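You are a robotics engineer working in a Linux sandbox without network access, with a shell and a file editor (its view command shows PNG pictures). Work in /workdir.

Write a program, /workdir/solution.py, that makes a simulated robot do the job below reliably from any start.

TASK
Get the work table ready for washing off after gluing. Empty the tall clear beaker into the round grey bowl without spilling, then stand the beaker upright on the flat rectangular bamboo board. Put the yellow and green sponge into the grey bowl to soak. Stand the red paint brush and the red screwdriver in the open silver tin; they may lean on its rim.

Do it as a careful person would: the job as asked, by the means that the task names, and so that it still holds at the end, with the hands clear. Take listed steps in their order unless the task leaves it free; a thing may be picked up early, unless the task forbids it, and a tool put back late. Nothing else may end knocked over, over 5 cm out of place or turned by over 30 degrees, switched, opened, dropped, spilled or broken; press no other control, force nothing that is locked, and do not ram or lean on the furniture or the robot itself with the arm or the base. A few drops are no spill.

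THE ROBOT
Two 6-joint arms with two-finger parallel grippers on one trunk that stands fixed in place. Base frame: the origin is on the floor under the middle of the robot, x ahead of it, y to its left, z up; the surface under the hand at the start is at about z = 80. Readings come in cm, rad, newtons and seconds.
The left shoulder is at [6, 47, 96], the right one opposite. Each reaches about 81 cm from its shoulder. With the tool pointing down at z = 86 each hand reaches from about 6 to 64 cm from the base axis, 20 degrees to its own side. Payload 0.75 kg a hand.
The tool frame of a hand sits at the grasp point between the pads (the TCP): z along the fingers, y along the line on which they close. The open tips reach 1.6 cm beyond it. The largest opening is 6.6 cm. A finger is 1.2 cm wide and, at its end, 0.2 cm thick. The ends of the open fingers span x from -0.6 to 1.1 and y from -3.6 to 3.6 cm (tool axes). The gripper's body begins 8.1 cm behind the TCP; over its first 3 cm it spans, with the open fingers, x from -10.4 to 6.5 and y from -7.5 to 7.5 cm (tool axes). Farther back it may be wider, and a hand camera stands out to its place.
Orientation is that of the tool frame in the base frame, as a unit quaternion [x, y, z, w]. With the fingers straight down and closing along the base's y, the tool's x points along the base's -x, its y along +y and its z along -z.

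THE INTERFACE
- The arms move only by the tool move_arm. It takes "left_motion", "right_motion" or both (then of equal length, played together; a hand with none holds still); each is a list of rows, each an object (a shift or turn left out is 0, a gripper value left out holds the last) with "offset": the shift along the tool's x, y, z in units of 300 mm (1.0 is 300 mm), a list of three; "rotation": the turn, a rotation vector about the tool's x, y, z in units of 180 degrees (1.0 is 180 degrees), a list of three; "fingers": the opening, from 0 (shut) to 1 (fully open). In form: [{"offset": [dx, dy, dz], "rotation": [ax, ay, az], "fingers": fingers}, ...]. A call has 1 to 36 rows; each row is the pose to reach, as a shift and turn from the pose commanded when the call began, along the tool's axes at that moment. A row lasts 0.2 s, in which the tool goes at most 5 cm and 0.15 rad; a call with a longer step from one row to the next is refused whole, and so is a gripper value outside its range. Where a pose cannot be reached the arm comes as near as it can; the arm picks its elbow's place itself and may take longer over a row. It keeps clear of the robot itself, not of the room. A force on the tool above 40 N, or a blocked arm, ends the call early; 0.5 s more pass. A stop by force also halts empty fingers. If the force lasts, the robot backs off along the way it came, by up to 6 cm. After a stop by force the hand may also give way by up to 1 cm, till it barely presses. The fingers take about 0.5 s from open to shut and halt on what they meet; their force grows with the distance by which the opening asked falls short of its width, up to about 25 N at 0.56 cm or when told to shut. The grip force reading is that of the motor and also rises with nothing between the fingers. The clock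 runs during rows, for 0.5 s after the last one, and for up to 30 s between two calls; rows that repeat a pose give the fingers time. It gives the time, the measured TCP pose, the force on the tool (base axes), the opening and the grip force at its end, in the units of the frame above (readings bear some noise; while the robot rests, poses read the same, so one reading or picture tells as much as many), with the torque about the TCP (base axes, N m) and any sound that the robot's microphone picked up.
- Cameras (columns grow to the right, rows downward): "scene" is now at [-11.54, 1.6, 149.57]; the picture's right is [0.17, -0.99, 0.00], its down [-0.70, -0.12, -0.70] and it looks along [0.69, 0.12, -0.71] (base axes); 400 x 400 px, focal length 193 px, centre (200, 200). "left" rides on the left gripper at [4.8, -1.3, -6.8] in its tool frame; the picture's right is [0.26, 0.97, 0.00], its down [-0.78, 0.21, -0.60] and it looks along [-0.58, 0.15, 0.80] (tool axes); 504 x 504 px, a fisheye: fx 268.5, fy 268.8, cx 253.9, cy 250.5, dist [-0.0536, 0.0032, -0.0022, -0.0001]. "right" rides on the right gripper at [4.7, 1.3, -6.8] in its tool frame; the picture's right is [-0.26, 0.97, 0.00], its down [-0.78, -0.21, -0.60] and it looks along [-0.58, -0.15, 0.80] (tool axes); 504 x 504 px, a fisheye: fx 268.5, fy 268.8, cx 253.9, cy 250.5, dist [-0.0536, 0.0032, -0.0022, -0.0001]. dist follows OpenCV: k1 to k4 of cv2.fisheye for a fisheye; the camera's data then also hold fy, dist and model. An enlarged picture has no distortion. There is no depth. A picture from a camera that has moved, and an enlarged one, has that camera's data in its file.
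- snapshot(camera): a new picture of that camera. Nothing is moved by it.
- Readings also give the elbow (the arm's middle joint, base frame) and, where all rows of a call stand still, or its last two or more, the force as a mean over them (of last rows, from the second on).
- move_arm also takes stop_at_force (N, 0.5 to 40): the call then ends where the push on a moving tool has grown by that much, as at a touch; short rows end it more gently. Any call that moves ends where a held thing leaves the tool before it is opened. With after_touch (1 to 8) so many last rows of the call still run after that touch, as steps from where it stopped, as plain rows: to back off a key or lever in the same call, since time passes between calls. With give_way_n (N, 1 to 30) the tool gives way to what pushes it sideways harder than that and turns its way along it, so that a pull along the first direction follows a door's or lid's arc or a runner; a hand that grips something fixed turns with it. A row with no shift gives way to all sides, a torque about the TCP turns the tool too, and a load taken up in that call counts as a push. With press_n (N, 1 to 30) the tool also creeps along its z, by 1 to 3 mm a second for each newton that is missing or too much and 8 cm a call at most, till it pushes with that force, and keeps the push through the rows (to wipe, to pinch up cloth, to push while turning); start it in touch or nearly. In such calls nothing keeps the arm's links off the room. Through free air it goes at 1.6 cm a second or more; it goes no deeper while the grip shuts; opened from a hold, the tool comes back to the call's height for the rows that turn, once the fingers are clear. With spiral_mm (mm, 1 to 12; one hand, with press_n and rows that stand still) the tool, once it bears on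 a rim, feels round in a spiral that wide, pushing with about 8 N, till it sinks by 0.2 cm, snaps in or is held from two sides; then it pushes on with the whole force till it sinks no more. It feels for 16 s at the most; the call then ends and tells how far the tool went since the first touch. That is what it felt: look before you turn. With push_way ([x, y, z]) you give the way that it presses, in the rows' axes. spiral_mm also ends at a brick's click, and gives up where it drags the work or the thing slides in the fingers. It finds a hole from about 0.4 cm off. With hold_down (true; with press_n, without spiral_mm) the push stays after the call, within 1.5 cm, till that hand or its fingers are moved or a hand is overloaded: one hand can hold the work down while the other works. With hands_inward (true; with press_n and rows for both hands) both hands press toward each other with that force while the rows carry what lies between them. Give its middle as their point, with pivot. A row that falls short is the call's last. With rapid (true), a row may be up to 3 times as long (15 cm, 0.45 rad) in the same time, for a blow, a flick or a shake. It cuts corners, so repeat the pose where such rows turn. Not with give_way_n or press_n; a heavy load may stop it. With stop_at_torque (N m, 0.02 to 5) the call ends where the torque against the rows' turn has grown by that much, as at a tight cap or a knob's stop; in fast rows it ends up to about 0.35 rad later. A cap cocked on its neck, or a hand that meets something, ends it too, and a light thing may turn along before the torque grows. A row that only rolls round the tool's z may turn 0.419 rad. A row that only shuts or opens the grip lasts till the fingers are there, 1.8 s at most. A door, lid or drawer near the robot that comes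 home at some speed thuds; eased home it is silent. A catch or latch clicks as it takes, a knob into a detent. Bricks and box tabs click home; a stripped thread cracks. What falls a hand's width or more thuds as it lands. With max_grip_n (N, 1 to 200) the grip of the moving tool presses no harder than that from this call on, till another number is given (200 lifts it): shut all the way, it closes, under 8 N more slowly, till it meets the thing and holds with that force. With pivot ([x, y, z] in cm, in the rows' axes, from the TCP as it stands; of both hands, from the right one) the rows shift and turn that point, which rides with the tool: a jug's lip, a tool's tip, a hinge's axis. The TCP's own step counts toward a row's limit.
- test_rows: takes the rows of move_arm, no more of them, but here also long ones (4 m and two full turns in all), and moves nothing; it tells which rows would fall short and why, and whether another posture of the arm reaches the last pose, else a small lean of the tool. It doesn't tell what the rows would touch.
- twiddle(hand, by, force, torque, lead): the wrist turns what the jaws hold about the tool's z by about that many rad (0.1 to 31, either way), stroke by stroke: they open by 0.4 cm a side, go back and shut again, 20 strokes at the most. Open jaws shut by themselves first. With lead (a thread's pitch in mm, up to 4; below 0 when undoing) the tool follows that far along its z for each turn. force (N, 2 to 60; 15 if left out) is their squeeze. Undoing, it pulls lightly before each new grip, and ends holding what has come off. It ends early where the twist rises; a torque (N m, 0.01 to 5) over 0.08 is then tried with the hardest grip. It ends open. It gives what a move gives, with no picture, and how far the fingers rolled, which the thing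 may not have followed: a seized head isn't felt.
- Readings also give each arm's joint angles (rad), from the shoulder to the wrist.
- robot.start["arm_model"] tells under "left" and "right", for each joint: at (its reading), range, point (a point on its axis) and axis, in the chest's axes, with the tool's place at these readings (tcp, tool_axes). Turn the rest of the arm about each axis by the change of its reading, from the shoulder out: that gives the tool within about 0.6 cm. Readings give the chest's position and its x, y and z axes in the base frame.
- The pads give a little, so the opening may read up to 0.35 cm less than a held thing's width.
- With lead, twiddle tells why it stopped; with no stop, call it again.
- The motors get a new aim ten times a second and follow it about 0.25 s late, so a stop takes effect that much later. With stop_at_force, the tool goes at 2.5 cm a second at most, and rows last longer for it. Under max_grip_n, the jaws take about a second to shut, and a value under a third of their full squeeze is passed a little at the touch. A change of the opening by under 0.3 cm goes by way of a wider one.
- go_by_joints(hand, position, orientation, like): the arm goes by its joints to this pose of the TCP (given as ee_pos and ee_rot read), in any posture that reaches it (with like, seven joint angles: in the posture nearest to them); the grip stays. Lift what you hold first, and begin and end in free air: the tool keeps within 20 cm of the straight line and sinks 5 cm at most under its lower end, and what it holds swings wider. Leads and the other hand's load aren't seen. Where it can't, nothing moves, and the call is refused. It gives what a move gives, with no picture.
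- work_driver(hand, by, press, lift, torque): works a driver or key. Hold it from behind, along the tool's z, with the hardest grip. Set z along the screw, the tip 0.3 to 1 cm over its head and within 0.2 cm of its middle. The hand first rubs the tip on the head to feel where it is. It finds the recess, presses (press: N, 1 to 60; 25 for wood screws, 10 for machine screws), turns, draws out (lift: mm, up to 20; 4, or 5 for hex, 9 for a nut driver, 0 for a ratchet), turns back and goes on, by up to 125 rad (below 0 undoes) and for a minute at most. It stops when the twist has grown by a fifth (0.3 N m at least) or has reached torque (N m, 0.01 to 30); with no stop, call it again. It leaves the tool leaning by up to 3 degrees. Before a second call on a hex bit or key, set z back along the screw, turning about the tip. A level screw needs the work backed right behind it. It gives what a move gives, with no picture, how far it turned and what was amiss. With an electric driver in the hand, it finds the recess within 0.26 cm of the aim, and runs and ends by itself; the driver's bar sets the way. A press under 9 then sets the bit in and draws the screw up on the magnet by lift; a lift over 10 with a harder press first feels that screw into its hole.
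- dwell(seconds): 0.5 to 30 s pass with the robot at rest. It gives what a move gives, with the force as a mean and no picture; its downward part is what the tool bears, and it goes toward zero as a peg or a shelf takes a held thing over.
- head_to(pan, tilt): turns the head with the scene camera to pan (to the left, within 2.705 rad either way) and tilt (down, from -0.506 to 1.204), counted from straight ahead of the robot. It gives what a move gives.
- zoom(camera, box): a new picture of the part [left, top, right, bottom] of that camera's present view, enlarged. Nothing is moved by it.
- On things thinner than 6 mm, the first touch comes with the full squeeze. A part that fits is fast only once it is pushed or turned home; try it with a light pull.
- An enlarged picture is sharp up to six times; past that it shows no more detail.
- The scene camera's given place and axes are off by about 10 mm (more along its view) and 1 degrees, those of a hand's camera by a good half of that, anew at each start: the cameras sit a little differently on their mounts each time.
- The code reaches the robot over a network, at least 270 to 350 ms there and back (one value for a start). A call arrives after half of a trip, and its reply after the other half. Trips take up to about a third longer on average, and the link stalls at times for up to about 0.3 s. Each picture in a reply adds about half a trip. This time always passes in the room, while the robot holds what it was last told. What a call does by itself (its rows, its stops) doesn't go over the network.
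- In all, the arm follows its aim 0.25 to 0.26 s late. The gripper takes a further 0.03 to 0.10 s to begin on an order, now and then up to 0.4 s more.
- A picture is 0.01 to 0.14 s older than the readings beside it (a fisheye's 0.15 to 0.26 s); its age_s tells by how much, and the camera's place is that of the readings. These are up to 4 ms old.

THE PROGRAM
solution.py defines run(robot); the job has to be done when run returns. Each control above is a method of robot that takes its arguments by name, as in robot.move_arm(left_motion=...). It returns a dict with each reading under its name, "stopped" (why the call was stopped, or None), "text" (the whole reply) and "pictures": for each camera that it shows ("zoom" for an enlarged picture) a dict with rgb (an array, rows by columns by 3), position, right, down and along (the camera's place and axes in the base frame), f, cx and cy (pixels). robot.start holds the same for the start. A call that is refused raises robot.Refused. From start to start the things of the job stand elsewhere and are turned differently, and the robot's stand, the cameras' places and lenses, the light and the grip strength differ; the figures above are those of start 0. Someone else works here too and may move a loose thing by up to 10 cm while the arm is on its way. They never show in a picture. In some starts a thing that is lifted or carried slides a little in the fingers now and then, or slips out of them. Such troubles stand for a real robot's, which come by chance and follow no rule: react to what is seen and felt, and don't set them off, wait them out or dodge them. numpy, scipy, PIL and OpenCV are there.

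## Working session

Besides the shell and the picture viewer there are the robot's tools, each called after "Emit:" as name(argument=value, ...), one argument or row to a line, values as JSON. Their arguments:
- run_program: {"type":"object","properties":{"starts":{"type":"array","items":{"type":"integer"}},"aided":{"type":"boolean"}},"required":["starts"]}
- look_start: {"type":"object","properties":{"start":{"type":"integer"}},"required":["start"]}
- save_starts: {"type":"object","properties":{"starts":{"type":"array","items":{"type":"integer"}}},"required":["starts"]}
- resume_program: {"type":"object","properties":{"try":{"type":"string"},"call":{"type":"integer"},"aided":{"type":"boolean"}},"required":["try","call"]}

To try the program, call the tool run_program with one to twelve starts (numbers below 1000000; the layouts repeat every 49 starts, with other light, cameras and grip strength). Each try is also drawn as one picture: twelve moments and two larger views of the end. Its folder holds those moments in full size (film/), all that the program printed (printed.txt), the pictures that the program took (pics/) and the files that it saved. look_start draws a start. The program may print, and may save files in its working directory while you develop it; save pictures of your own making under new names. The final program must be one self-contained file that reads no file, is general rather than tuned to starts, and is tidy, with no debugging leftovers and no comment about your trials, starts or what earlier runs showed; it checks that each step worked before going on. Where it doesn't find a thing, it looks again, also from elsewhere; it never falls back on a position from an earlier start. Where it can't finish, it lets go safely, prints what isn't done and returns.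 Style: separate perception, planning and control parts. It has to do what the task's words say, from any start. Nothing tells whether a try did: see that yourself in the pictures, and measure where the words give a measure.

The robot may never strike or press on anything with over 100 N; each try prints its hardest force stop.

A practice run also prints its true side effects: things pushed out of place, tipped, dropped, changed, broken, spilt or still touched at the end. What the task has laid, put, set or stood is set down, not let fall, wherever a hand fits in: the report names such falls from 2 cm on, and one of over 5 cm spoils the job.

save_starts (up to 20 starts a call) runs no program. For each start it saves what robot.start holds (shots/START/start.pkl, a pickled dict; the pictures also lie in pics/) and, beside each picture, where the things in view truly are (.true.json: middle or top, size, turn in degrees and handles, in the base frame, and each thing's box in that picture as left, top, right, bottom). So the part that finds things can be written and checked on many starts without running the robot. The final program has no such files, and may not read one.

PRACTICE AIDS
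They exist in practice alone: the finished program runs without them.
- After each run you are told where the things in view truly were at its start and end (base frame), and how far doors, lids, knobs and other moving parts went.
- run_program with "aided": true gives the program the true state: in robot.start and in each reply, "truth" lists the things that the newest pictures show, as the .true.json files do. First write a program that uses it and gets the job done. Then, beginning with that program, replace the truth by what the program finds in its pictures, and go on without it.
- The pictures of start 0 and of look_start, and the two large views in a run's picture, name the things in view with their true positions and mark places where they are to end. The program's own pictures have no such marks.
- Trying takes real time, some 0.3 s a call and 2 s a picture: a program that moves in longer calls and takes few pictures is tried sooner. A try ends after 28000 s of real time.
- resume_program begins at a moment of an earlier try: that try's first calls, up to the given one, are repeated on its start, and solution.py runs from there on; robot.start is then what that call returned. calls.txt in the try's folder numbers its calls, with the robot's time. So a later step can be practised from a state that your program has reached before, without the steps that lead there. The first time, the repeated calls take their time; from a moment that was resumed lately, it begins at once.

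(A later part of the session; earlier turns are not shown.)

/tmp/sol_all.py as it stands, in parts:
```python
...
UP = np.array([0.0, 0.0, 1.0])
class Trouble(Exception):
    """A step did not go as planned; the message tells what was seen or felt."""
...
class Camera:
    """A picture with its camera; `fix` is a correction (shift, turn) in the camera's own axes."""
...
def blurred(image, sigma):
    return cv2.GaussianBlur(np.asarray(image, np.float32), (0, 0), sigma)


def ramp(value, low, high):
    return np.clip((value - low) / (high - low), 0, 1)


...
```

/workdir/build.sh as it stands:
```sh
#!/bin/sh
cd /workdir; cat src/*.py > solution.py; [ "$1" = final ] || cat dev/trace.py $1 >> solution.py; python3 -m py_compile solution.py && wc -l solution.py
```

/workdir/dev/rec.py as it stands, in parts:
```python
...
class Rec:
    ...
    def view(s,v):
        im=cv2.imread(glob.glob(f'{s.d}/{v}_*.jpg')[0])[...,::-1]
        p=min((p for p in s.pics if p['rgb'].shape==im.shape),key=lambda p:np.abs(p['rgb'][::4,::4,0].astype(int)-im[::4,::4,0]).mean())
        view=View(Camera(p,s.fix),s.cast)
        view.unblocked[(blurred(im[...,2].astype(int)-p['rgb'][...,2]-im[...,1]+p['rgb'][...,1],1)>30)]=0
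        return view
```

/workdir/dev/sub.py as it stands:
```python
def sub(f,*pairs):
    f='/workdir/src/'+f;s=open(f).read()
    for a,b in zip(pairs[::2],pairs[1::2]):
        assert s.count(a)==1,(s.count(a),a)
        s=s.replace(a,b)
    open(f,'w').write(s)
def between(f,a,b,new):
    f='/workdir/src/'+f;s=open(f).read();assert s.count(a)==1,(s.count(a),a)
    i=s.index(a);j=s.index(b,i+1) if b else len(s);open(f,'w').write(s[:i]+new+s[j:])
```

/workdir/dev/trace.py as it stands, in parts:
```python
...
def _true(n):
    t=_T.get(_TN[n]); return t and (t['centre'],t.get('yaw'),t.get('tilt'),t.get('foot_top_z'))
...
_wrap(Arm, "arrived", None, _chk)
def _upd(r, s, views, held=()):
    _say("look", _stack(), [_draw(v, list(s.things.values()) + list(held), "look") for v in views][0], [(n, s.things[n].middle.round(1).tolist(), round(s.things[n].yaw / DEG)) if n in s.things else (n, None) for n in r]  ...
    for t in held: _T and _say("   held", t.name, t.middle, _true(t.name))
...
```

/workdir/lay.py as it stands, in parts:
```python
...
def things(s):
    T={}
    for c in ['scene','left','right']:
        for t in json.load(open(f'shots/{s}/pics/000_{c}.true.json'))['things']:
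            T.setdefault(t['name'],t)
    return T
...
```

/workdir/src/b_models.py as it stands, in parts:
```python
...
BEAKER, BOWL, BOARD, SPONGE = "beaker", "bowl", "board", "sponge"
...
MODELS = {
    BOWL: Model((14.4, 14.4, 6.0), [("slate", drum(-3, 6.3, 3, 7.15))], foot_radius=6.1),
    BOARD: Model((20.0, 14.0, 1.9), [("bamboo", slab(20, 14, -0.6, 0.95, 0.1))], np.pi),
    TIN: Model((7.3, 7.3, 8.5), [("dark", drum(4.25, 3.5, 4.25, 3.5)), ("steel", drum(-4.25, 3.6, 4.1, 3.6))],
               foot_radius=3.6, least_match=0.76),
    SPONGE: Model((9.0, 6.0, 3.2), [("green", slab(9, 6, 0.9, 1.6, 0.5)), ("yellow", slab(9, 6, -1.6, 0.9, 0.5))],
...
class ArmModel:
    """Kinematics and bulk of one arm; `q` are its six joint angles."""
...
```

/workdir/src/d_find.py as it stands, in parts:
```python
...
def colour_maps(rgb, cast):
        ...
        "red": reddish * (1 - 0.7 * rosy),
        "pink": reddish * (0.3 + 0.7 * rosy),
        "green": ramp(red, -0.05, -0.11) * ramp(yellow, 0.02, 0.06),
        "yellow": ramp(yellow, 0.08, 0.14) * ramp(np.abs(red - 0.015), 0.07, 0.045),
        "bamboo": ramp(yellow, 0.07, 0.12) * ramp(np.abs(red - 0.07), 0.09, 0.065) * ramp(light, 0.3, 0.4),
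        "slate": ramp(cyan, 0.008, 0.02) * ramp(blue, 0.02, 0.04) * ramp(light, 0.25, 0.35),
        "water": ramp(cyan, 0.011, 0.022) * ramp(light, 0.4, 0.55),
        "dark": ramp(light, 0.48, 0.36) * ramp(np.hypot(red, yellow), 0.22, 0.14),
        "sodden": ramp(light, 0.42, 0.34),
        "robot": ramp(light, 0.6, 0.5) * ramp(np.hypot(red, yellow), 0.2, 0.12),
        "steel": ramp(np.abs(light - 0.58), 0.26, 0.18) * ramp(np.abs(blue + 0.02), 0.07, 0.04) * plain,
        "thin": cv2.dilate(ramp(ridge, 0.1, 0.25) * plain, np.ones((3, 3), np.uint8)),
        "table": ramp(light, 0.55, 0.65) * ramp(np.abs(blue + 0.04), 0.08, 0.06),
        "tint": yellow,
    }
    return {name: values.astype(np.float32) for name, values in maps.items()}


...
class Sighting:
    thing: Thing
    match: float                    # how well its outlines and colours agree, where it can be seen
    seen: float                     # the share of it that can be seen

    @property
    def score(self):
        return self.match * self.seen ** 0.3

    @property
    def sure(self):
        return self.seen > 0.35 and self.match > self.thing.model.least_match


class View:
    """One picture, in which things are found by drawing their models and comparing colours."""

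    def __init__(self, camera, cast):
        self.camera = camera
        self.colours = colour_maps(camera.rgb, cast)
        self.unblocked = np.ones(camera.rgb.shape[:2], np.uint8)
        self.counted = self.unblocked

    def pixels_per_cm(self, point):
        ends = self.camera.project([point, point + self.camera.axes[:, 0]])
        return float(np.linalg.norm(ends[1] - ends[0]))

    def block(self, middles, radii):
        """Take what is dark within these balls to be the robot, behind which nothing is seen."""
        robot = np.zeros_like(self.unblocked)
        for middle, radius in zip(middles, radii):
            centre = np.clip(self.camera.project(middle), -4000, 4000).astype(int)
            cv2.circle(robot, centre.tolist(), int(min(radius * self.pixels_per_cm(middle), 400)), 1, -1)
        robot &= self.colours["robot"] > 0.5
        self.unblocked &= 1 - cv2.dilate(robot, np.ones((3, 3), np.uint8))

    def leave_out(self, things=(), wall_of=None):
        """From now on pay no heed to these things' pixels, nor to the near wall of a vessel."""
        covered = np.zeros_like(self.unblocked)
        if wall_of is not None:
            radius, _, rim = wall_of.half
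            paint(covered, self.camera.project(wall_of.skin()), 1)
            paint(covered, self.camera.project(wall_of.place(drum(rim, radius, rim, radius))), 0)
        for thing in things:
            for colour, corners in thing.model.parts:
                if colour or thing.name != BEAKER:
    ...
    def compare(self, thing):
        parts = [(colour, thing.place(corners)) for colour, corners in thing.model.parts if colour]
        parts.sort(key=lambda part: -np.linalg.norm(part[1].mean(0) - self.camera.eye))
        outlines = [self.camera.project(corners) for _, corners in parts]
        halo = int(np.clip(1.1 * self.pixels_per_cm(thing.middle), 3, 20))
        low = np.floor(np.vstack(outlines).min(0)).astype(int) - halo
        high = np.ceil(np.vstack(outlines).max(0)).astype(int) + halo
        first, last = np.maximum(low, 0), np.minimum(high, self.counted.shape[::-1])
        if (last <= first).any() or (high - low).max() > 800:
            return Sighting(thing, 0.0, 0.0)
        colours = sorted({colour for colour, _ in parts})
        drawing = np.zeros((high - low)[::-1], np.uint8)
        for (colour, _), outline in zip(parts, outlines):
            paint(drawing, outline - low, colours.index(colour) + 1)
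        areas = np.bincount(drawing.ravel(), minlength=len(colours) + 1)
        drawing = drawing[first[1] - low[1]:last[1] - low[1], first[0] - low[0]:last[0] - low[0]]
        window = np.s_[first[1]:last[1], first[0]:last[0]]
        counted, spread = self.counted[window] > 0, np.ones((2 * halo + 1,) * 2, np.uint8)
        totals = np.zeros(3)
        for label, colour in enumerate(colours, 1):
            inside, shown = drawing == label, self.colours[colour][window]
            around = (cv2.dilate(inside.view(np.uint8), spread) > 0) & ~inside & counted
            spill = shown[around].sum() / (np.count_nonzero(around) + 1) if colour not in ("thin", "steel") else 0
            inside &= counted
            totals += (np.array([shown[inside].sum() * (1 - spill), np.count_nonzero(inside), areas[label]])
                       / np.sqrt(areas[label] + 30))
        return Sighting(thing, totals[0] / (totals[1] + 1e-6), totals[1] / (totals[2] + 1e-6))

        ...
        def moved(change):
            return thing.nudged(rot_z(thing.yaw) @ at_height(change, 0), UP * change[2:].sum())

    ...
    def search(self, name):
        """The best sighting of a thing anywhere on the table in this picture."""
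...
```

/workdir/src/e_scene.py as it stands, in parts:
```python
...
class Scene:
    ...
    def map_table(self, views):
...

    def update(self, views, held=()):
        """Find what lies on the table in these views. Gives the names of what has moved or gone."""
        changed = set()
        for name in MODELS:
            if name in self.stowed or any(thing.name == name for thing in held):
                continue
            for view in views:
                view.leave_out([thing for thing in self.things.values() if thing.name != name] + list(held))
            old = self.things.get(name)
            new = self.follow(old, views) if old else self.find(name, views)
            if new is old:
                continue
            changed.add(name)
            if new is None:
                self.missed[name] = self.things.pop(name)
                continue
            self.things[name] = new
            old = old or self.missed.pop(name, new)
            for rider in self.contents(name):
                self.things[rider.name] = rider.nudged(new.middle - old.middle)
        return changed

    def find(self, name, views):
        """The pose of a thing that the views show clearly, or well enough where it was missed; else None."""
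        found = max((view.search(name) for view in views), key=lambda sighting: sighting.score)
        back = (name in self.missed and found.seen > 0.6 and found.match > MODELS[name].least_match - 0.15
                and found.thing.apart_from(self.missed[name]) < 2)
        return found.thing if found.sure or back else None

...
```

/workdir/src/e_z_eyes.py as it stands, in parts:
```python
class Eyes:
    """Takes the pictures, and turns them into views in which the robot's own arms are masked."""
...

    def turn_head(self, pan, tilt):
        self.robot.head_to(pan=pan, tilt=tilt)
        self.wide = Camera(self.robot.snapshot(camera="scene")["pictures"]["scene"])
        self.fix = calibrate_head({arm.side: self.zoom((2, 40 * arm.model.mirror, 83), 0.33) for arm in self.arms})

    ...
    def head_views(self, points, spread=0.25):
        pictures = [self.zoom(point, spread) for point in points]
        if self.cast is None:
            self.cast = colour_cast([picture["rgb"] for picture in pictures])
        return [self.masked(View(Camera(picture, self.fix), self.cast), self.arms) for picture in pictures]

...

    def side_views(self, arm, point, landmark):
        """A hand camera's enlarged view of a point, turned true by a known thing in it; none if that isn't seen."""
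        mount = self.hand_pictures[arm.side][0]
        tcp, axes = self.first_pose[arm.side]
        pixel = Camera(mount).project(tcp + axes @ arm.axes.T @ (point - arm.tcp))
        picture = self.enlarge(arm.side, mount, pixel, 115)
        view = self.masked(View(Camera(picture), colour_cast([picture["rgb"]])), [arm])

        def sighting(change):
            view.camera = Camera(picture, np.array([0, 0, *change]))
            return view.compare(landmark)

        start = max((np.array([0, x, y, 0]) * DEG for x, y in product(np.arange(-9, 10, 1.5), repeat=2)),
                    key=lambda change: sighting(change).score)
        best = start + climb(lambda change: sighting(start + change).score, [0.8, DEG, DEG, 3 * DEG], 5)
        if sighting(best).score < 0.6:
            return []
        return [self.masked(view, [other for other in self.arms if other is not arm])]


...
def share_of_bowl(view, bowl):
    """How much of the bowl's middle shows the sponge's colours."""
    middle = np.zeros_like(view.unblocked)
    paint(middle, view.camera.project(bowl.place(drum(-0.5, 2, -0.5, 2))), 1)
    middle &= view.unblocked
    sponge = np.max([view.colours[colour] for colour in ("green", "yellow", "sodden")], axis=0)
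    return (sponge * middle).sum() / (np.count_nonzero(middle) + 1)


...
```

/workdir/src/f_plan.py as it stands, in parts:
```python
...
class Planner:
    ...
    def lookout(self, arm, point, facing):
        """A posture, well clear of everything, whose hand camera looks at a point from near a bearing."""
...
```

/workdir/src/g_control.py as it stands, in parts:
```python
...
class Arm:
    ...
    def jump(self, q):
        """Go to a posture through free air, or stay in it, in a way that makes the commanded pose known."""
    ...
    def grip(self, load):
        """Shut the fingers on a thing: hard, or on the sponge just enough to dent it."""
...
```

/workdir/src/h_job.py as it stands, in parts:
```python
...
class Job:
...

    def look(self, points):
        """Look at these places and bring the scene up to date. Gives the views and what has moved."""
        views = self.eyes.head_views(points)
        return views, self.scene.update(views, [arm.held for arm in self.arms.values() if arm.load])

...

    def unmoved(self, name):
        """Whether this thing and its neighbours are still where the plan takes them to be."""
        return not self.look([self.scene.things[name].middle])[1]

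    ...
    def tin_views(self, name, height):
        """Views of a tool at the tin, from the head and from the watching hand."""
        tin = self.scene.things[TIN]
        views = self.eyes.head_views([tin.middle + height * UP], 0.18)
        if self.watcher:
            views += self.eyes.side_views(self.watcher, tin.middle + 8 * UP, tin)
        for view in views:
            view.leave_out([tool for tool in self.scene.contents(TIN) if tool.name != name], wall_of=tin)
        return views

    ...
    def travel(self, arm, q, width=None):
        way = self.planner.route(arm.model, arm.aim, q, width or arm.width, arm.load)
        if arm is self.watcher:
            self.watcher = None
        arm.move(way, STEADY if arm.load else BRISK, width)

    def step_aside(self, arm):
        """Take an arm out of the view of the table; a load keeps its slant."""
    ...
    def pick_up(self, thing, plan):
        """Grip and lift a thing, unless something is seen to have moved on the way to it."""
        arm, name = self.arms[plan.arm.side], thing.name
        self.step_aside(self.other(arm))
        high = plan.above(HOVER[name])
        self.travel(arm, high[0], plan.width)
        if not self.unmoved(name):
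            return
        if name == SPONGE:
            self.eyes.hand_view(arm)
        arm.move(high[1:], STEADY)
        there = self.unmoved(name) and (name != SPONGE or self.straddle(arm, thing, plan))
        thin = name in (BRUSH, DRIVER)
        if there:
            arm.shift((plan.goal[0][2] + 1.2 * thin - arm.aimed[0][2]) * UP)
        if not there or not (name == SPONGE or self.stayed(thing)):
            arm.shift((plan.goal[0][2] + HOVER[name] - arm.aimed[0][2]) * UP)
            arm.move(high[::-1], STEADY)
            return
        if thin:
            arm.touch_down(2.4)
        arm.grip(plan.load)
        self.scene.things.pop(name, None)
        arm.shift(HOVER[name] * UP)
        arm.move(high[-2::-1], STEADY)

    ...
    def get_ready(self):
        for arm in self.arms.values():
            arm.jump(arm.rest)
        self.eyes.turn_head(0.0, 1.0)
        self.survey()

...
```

View /workdir/pics/a.png

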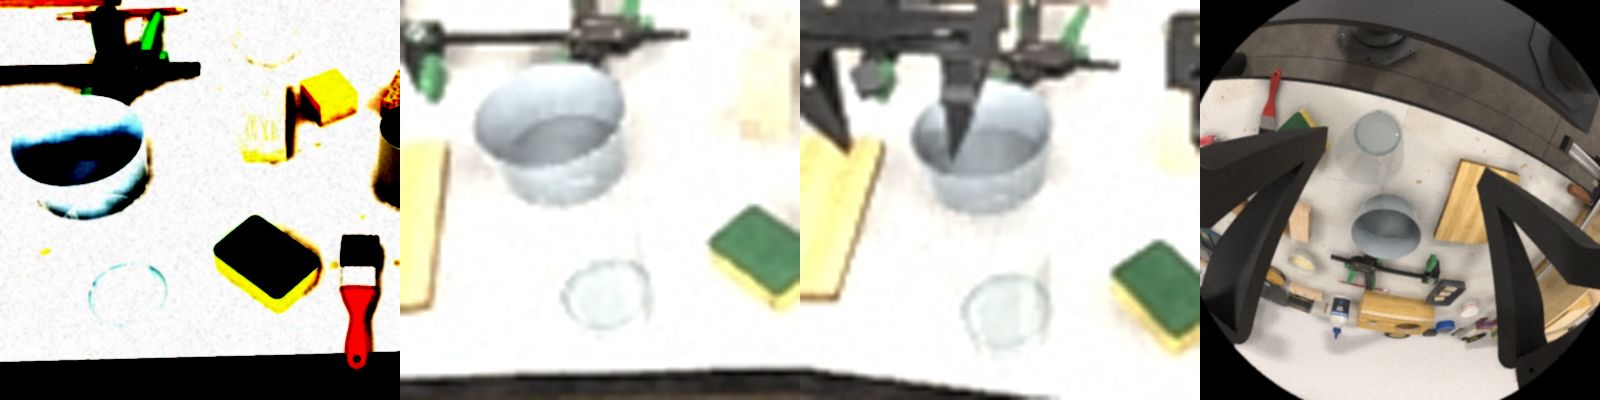

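```bash
cd /workdir && cat > dev/exp_expo.py <<'EOF'

def _run(robot):
    job = Job(robot)
    for arm in job.arms.values(): arm.jump(arm.rest)
    job.eyes.turn_head(0.0, 1.0)
    for tilt in (1.0, 0.8, 0.6, 0.4):
        robot.head_to(pan=0.0, tilt=tilt); robot.dwell(seconds=3)
        job.eyes.wide = Camera(robot.snapshot(camera="scene")["pictures"]["scene"]); job.eyes.cast = None
        job.scene.things.clear()
        views, _ = job.look(Eyes.TILES[:3])
        rgb = views[1].camera.rgb
        print(tilt, np.percentile(rgb.min(2), [5, 30, 50, 80]), {n[:5]: (t.middle - _true(n)[0])[:2].round(1).tolist() for n, t in job.scene.things.items() if _true(n)})
EOF
./build.sh dev/exp_expo.py
```

```text
1812 solution.py
```

Emit:
run_program(
  starts=[312,1098,306],
  aided=true,
)

```text
start 312: the program ran to its end; ended at 40 s after 30 calls; force stops 0; side effects: none; picture: runs/041_start312/film.png
truly, at the start (base frame, cm): tall plastic beaker middle [36.3, 18.2, 86.0], turned -107.0 degrees; grey water bowl middle [55.0, 25.0, 83.0], turned -90.0 degrees; bamboo panel middle [45.7, 42.4, 80.9], turned 7.0 degrees; sponge middle [40.6, 4.5, 81.6]; paint brush middle [36.5, -4.9, 80.6], turned -4.0 degrees; brush tin middle [53.0, -11.4, 84.2], turned -116.0 degrees; red screwdriver middle [45.8, -25.5, 81.1], turned 102.0 degrees; maple glue block middle [62.0, 5.0, 81.6], turned 0.0 degrees
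truly, at the end (base frame, cm): tall plastic beaker middle [36.3, 18.2, 86.0], turned -107.0 degrees; grey water bowl middle [55.0, 25.0, 83.0], turned -90.0 degrees; bamboo panel middle [45.7, 42.4, 80.9], turned 7.0 degrees; sponge middle [40.6, 4.5, 81.6]; paint brush middle [36.5, -4.9, 80.6], turned -4.0 degrees; brush tin middle [53.0, -11.4, 84.2], turned -116.0 degrees; red screwdriver middle [45.8, -25.5, 81.1], turned 102.0 degrees; front parallel clamp handle middle [31.3, 67.7, 84.4], turned to 0.0 degrees (shut -2880.0, open 2880.0)
truly, parts that move: front parallel clamp handle turns from -2880 (shut) to 2880 (open) degrees: 0 at the start, 0 to 0 on the way, 0 at the end
1.0 [ 60. 229. 253. 255.] {'tin': [-0.2, 0.0], 'spong': [-0.0, -0.0], 'paint': [-0.2, 0.0], 'screw': [0.1, -0.2], 'beake': [20.0, 10.9]}
0.8 [ 60. 231. 253. 255.] {'tin': [-0.2, 0.0], 'spong': [-0.1, -0.0], 'paint': [-0.2, 0.0], 'screw': [0.0, -0.2], 'beake': [20.0, 11.2]}
0.6 [ 77. 249. 254. 255.] {'bowl': [0.0, -0.0], 'spong': [-0.1, 0.0], 'paint': [-0.3, 0.0]}
0.4 [105. 251. 254. 255.] {'spong': [-0.2, 0.0], 'beake': [20.0, 10.9]}

start 1098: the program ran to its end; ended at 39 s after 30 calls; force stops 0; side effects: none; picture: runs/041_start1098/film.png
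truly, at the start (base frame, cm): tall plastic beaker middle [45.7, 21.4, 86.0], turned -14.0 degrees; grey water bowl middle [60.0, 25.0, 83.0], turned -90.0 degrees; bamboo panel middle [54.7, 43.6, 80.9], turned 166.0 degrees; sponge middle [46.3, 6.6, 81.6]; paint brush middle [46.7, -4.7, 80.6], turned -5.0 degrees; brush tin middle [56.2, -15.1, 84.2], turned 153.0 degrees; grey sander stand middle [76.7, 176.6, 37.5], turned -90.0 degrees; red screwdriver middle [44.0, -28.8, 81.1], turned -133.0 degrees
truly, at the end (base frame, cm): tall plastic beaker middle [45.7, 21.4, 86.0], turned -14.0 degrees; grey water bowl middle [60.0, 25.0, 83.0], turned -90.0 degrees; bamboo panel middle [54.7, 43.6, 80.9], turned 166.0 degrees; sponge middle [46.3, 6.6, 81.6]; paint brush middle [46.7, -4.7, 80.6], turned -5.0 degrees; brush tin middle [56.2, -15.1, 84.2], turned 153.0 degrees; grey sander stand middle [76.7, 176.6, 37.5], turned -90.0 degrees; red screwdriver middle [44.0, -28.8, 81.1], turned -133.0 degrees; front parallel clamp handle middle [36.3, 67.7, 84.4], turned to 0.0 degrees (shut -2880.0, open 2880.0)
truly, parts that move: front parallel clamp handle turns from -2880 (shut) to 2880 (open) degrees: 0 at the start, 0 to 0 on the way, 0 at the end
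1.0 [ 36.  79. 173. 239.] {'bowl': [0.0, -0.0], 'board': [-0.1, -0.1], 'tin': [-0.1, 0.0], 'spong': [-0.0, 0.0], 'paint': [-0.2, -0.0], 'screw': [0.1, -0.0], 'beake': [0.5, 0.2]}
0.8 [ 36.  81. 176. 239.] {'bowl': [0.1, 0.0], 'board': [-0.1, -0.0], 'tin': [-0.1, 0.0], 'spong': [-0.0, 0.0], 'paint': [-0.1, -0.0], 'screw': [0.1, -0.1], 'beake': [0.5, 0.3]}
0.6 [ 36.  82. 182. 241.] {'bowl': [0.1, 0.1], 'board': [-0.1, -0.0], 'tin': [-0.1, 0.0], 'spong': [-0.1, 0.1], 'paint': [-0.2, 0.0], 'screw': [0.0, -0.2], 'beake': [0.4, 0.3]}
0.4 [ 34. 120. 191. 245.] {'bowl': [-0.0, 0.1], 'board': [-0.2, 0.0], 'tin': [-0.2, 0.0], 'spong': [-0.2, 0.0], 'paint': [-0.2, -0.0], 'screw': [-0.1, -0.2], 'beake': [0.2, 0.2]}

start 306: the program ran to its end; ended at 37 s after 30 calls; force stops 0; side effects: none; picture: runs/041_start306/film.png
truly, at the start (base frame, cm): tall plastic beaker middle [40.5, 21.1, 86.0], turned -100.0 degrees; grey water bowl middle [60.0, 30.0, 83.0], turned -90.0 degrees; bamboo panel middle [53.4, 49.2, 80.9], turned 174.0 degrees; sponge middle [40.2, 10.3, 81.6]; paint brush middle [46.6, -3.6, 80.6], turned -76.0 degrees; brush tin middle [58.9, -12.6, 84.2], turned -93.0 degrees; red screwdriver middle [47.4, -24.1, 81.1], turned -43.0 degrees
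truly, at the end (base frame, cm): tall plastic beaker middle [40.5, 21.1, 86.0], turned -100.0 degrees; grey water bowl middle [60.0, 30.0, 83.0], turned -90.0 degrees; bamboo panel middle [53.4, 49.2, 80.9], turned 174.0 degrees; sponge middle [40.2, 10.3, 81.6]; paint brush middle [46.6, -3.6, 80.6], turned -76.0 degrees; brush tin middle [58.9, -12.6, 84.2], turned -93.0 degrees; red screwdriver middle [47.4, -24.1, 81.1], turned -43.0 degrees
1.0 [ 23.  55. 125. 165.] {'bowl': [-0.1, -0.1], 'board': [-0.1, -0.1], 'tin': [-0.0, 0.0], 'spong': [-0.0, 0.0], 'paint': [-0.1, 0.1], 'screw': [0.2, -0.1], 'beake': [0.3, 0.1]}
0.8 [ 23.  56. 128. 165.] {'bowl': [-0.0, -0.0], 'board': [-0.1, -0.1], 'tin': [-0.1, -0.1], 'spong': [-0.1, 0.1], 'paint': [-0.0, 0.1], 'screw': [0.2, -0.1], 'beake': [0.2, 0.2]}
0.6 [ 22.  57. 130. 166.] {'bowl': [-0.1, 0.0], 'board': [-0.2, -0.1], 'tin': [-0.1, -0.0], 'spong': [-0.1, -0.1], 'paint': [-0.1, 0.1], 'screw': [0.1, -0.1], 'beake': [0.1, 0.1]}
0.4 [ 21.  86. 136. 166.] {'bowl': [-0.2, 0.0], 'board': [-0.2, -0.0], 'tin': [-0.2, 0.0], 'spong': [-0.2, 0.1], 'paint': [-0.2, -0.0], 'screw': [-0.0, -0.0], 'beake': [0.1, 0.2]}
```

```bash
cd /workdir && cp -r src /tmp/src_backup_1 && cd dev && python3 - <<'EOF'
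from sub import *
sub('d_find.py','''        "sodden": ramp(light, 0.42, 0.34),
''','''        "sodden": ramp(yellow - red, 0.04, 0.08),
''','''        "tint": yellow,
''','''        "tint": yellow,
        "glare": blurred(np.median(rgb, axis=2), 0.7) > 252,
''','''            inside &= counted
''','''            inside &= counted
            if colour in ("water", "slate", "bamboo"):
                inside &= self.colours["glare"][window] == 0
''')
sub('e_z_eyes.py','''    sponge = np.max([view.colours[colour] for colour in ("green", "yellow", "sodden")], axis=0)
    return (sponge * middle).sum()''','''    return (view.colours["sodden"] * middle).sum()''')
sub('e_scene.py','''    def update(self, views, held=()):
        """Find what lies on the table in these views. Gives the names of what has moved or gone."""
        changed = set()
        for name in MODELS:
''','''    def update(self, views, held=(), names=tuple(MODELS)):
        """Find what lies on the table in these views. Gives the names of what has moved or gone."""
        changed = set()
        for name in names:
''','''        found = max((view.search(name) for view in views), key=lambda sighting: sighting.score)
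        back =''','''        if not views or (name == BEAKER and BOWL not in self.things):       # the bowl can pass for water
            return None
        found = max((view.search(name) for view in views), key=lambda sighting: sighting.score)
        back =''')
between('h_job.py','    def look(self, points):','    def unmoved','''    @property
    def held(self):
        return [arm.held for arm in self.arms.values() if arm.load]

    def look(self, points):
        """Look at these places and bring the scene up to date. Gives the views and what has moved."""
        views = self.eyes.head_views(points)
        return views, self.scene.update(views, self.held)

    def survey(self):
        self.scene.map_table(self.look(Eyes.TILES)[0])

    def search_by_head(self, pan):
        for arm in self.arms.values():
            self.step_aside(arm)
        if pan is not None:
            self.eyes.turn_head(pan)
        self.survey()

    def search_by_hand(self, landmark):
        """Look round a known thing with the camera of a free hand."""
        arm = self.arms["left" if landmark.middle[1] > -5 else "right"]
        post = arm.load is None and self.planner.lookout(arm.model, landmark.middle, np.pi)
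        if post:
            self.travel(arm, post.postures[0], ArmModel.OPEN)
            unknown = [name for name in MODELS if name not in self.scene.things]
            self.scene.update(self.eyes.side_views(arm, landmark.middle, landmark, 160), self.held, unknown)
            self.step_aside(arm)

    def need(self, *names):
        """See to it that these things are found: with the arms aside, the head turned, or a hand's camera."""
        pans, visited = [None, None, 0.12, -0.12, 0.0], set(self.scene.stowed)
        while missing := [name for name in names if name not in self.scene.things]:
            landmarks = [name for name in MODELS if name in self.scene.things and name not in visited]
            if pans:
                self.search_by_head(pans.pop(0))
            elif landmarks:
                visited.add(landmarks[0])
                self.search_by_hand(self.scene.things[landmarks[0]])
            else:
                raise Trouble("not found: the " + " and the ".join(missing))

''')
sub('h_job.py','self.eyes.turn_head(0.0, 1.0)','self.eyes.turn_head(0.0)','''        arm.grip(plan.load)
        self.scene.things.pop(name, None)
''','''        self.scene.things.pop(name, None)
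        arm.grip(plan.load)
''','tin.middle + 8 * UP, tin)','tin.middle + 8 * UP, tin, 115)')
sub('e_z_eyes.py','''    def turn_head(self, pan, tilt):
        self.robot.head_to(pan=pan, tilt=tilt)
''','''    def turn_head(self, pan):
        self.robot.head_to(pan=pan, tilt=1.0)
''','def side_views(self, arm, point, landmark):','def side_views(self, arm, point, landmark, half):','mount, pixel, 115)','mount, pixel, half)')
EOF
cd ..; sed -i 's/^def _upd(r, s, views, held=()):/def _upd(r, s, views, held=(), names=()):\n    if not views: return _say("no views")/' dev/trace.py; python3 --version; ./build.sh
```

```text
Python 3.13.15
1825 solution.py
```

Emit:
run_program(
  starts=[312,1013],
)

```text
start 312: the program ran to its end; ended at 123 s after 73 calls; force stops 0; side effects: none; picture: runs/042_start312/film.png
truly, at the start (base frame, cm): tall plastic beaker middle [36.3, 18.2, 86.0], turned -107.0 degrees; grey water bowl middle [55.0, 25.0, 83.0], turned -90.0 degrees; bamboo panel middle [45.7, 42.4, 80.9], turned 7.0 degrees; sponge middle [40.6, 4.5, 81.6]; paint brush middle [36.5, -4.9, 80.6], turned -4.0 degrees; brush tin middle [53.0, -11.4, 84.2], turned -116.0 degrees; red screwdriver middle [45.8, -25.5, 81.1], turned 102.0 degrees; maple glue block middle [62.0, 5.0, 81.6], turned 0.0 degrees
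truly, at the end (base frame, cm): tall plastic beaker middle [36.3, 18.2, 86.0], turned -107.0 degrees; grey water bowl middle [55.0, 25.0, 83.0], turned -90.0 degrees; bamboo panel middle [45.7, 42.4, 80.9], turned 7.0 degrees; sponge middle [40.6, 4.5, 81.6]; paint brush middle [36.5, -4.9, 80.6], turned -4.0 degrees; brush tin middle [53.0, -11.4, 84.2], turned -116.0 degrees; red screwdriver middle [45.8, -25.5, 81.1], turned 102.0 degrees; front parallel clamp handle middle [31.3, 67.7, 84.4], turned to 0.0 degrees (shut -2880.0, open 2880.0)
truly, parts that move: front parallel clamp handle turns from -2880 (shut) to 2880 (open) degrees: 0 at the start, 0 to 0 on the way, 0 at the end
Trouble: there is no free grip on the beaker.
Trouble: there is no free grip on the beaker.
Trouble: there is no free grip on the beaker.
Trouble: there is no free grip on the beaker.
Trouble: there is no free grip on the beaker.
Not done: empty the beaker into the bowl; stand the beaker on the board; put the sponge into the bowl; stand the paint brush in the tin; stand the screwdriver in the tin; see that everything has stayed in place.

start 1013: the program ran to its end; ended at 322 s after 177 calls; force stops 0; side effects: none; picture: runs/042_start1013/film.png
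truly, at the start (base frame, cm): tall plastic beaker middle [41.0, 22.8, 86.0], turned 97.0 degrees; grey water bowl middle [55.0, 30.0, 83.0], turned -90.0 degrees; bamboo panel middle [42.3, 49.8, 80.9], turned -172.0 degrees; sponge middle [34.6, 10.0, 81.6]; paint brush middle [40.2, -1.4, 80.6], turned -163.0 degrees; brush tin middle [54.2, -6.9, 84.2], turned -2.0 degrees; grey sander stand middle [71.7, 181.6, 37.5], turned -90.0 degrees; red screwdriver middle [50.1, -23.2, 81.1], turned 19.0 degrees
truly, at the end (base frame, cm): tall plastic beaker middle [42.7, 50.3, 87.9], turned 129.0 degrees; grey water bowl middle [55.0, 30.0, 83.0], turned -90.0 degrees; bamboo panel middle [42.3, 49.8, 80.9], turned -172.0 degrees; sponge middle [54.5, 29.0, 82.0]; paint brush middle [56.8, -5.0, 87.9], turned -141.0 degrees; brush tin middle [54.8, -6.5, 84.2], turned -3.0 degrees; red screwdriver middle [54.8, -6.6, 86.6], turned -141.0 degrees
truly, parts that move: long trigger clamp trigger turns from 0 (shut) to 22 (open) degrees: -0 at the start, -0 to -0 on the way, -0 at the end; green trigger clamp jaw slides from 0 (shut) to 150 (open) mm: 120 at the start, 120 to 120 on the way, 120 at the end; green trigger clamp trigger turns from 0 (shut) to 22 (open) degrees: -0 at the start, -0 to -0 on the way, -0 at the end; green trigger clamp release button slides from 0 (shut) to 5 (open) mm: -0 at the start, -0 to -0 on the way, -0 at the end; front parallel clamp handle turns from -2880 (shut) to 2880 (open) degrees: 0 at the start, 0 to 0 on the way, 0 at the end; front parallel clamp release button slides from 0 (shut) to 5 (open) mm: -0 at the start, -0 to -0 on the way, -0 at the end; front parallel clamp jaw slides from 0 (shut) to 600 (open) mm: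 444.9 at the start, 444.9 to 444.9 on the way, 444.9 at the end
The job is done.
```

```bash
cd /workdir; ls; wc -l src/*; ls runs | tail; ls runs/042_start312 | head -50; cat runs/042_start312/printed.txt | head -50
```

```text
__pycache__
build.sh
ctx.sh
dev
lay.py
lay2.py
mont.py
pics
runs
shots
solution.py
src
start0
tr.sh
tr2.sh
   74 src/a_geometry.py
  194 src/b_models.py
  162 src/c_camera.py
  182 src/d_find.py
  109 src/e_scene.py
  139 src/e_z_eyes.py
  347 src/f_plan.py
  166 src/g_control.py
  375 src/h_job.py
 1748 total
036_start41
037_start1013
038_start1013
039_start1013
040_start311
041_start1098
041_start306
041_start312
042_start1013
042_start312
calls.txt
film
film.png
fix.npy
pics
printed.txt
solution.py
trace.txt
v01_look.jpg
v02_look.jpg
v03_look.jpg
v04_look.jpg
v05_look.jpg
v06_look.jpg
v07_look.jpg
v08_look.jpg
v09_look.jpg
v10_look.jpg
v11_look.jpg
v12_look.jpg
v13_look.jpg
v14_look.jpg
v15_look.jpg
v16_look.jpg
v17_look.jpg
v18_look.jpg
v19_look.jpg
v20_look.jpg
v21_look.jpg
v22_look.jpg
v23_look.jpg
v24_look.jpg
v25_look.jpg
v26_look.jpg
v27_look.jpg
v28_look.jpg
v29_look.jpg
v30_look.jpg
v31_look.jpg
v32_look.jpg
v33_look.jpg
v34_look.jpg
v35_look.jpg
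v36_look.jpg
v37_look.jpg
v38_look.jpg
v39_look.jpg
v40_look.jpg
v41_look.jpg
v42_look.jpg
Trouble: there is no free grip on the beaker.
Trouble: there is no free grip on the beaker.
Trouble: there is no free grip on the beaker.
Trouble: there is no free grip on the beaker.
Trouble: there is no free grip on the beaker.
Not done: empty the beaker into the bowl; stand the beaker on the board; put the sponge into the bowl; stand the paint brush in the tin; stand the screwdriver in the tin; see that everything has stayed in place.
```

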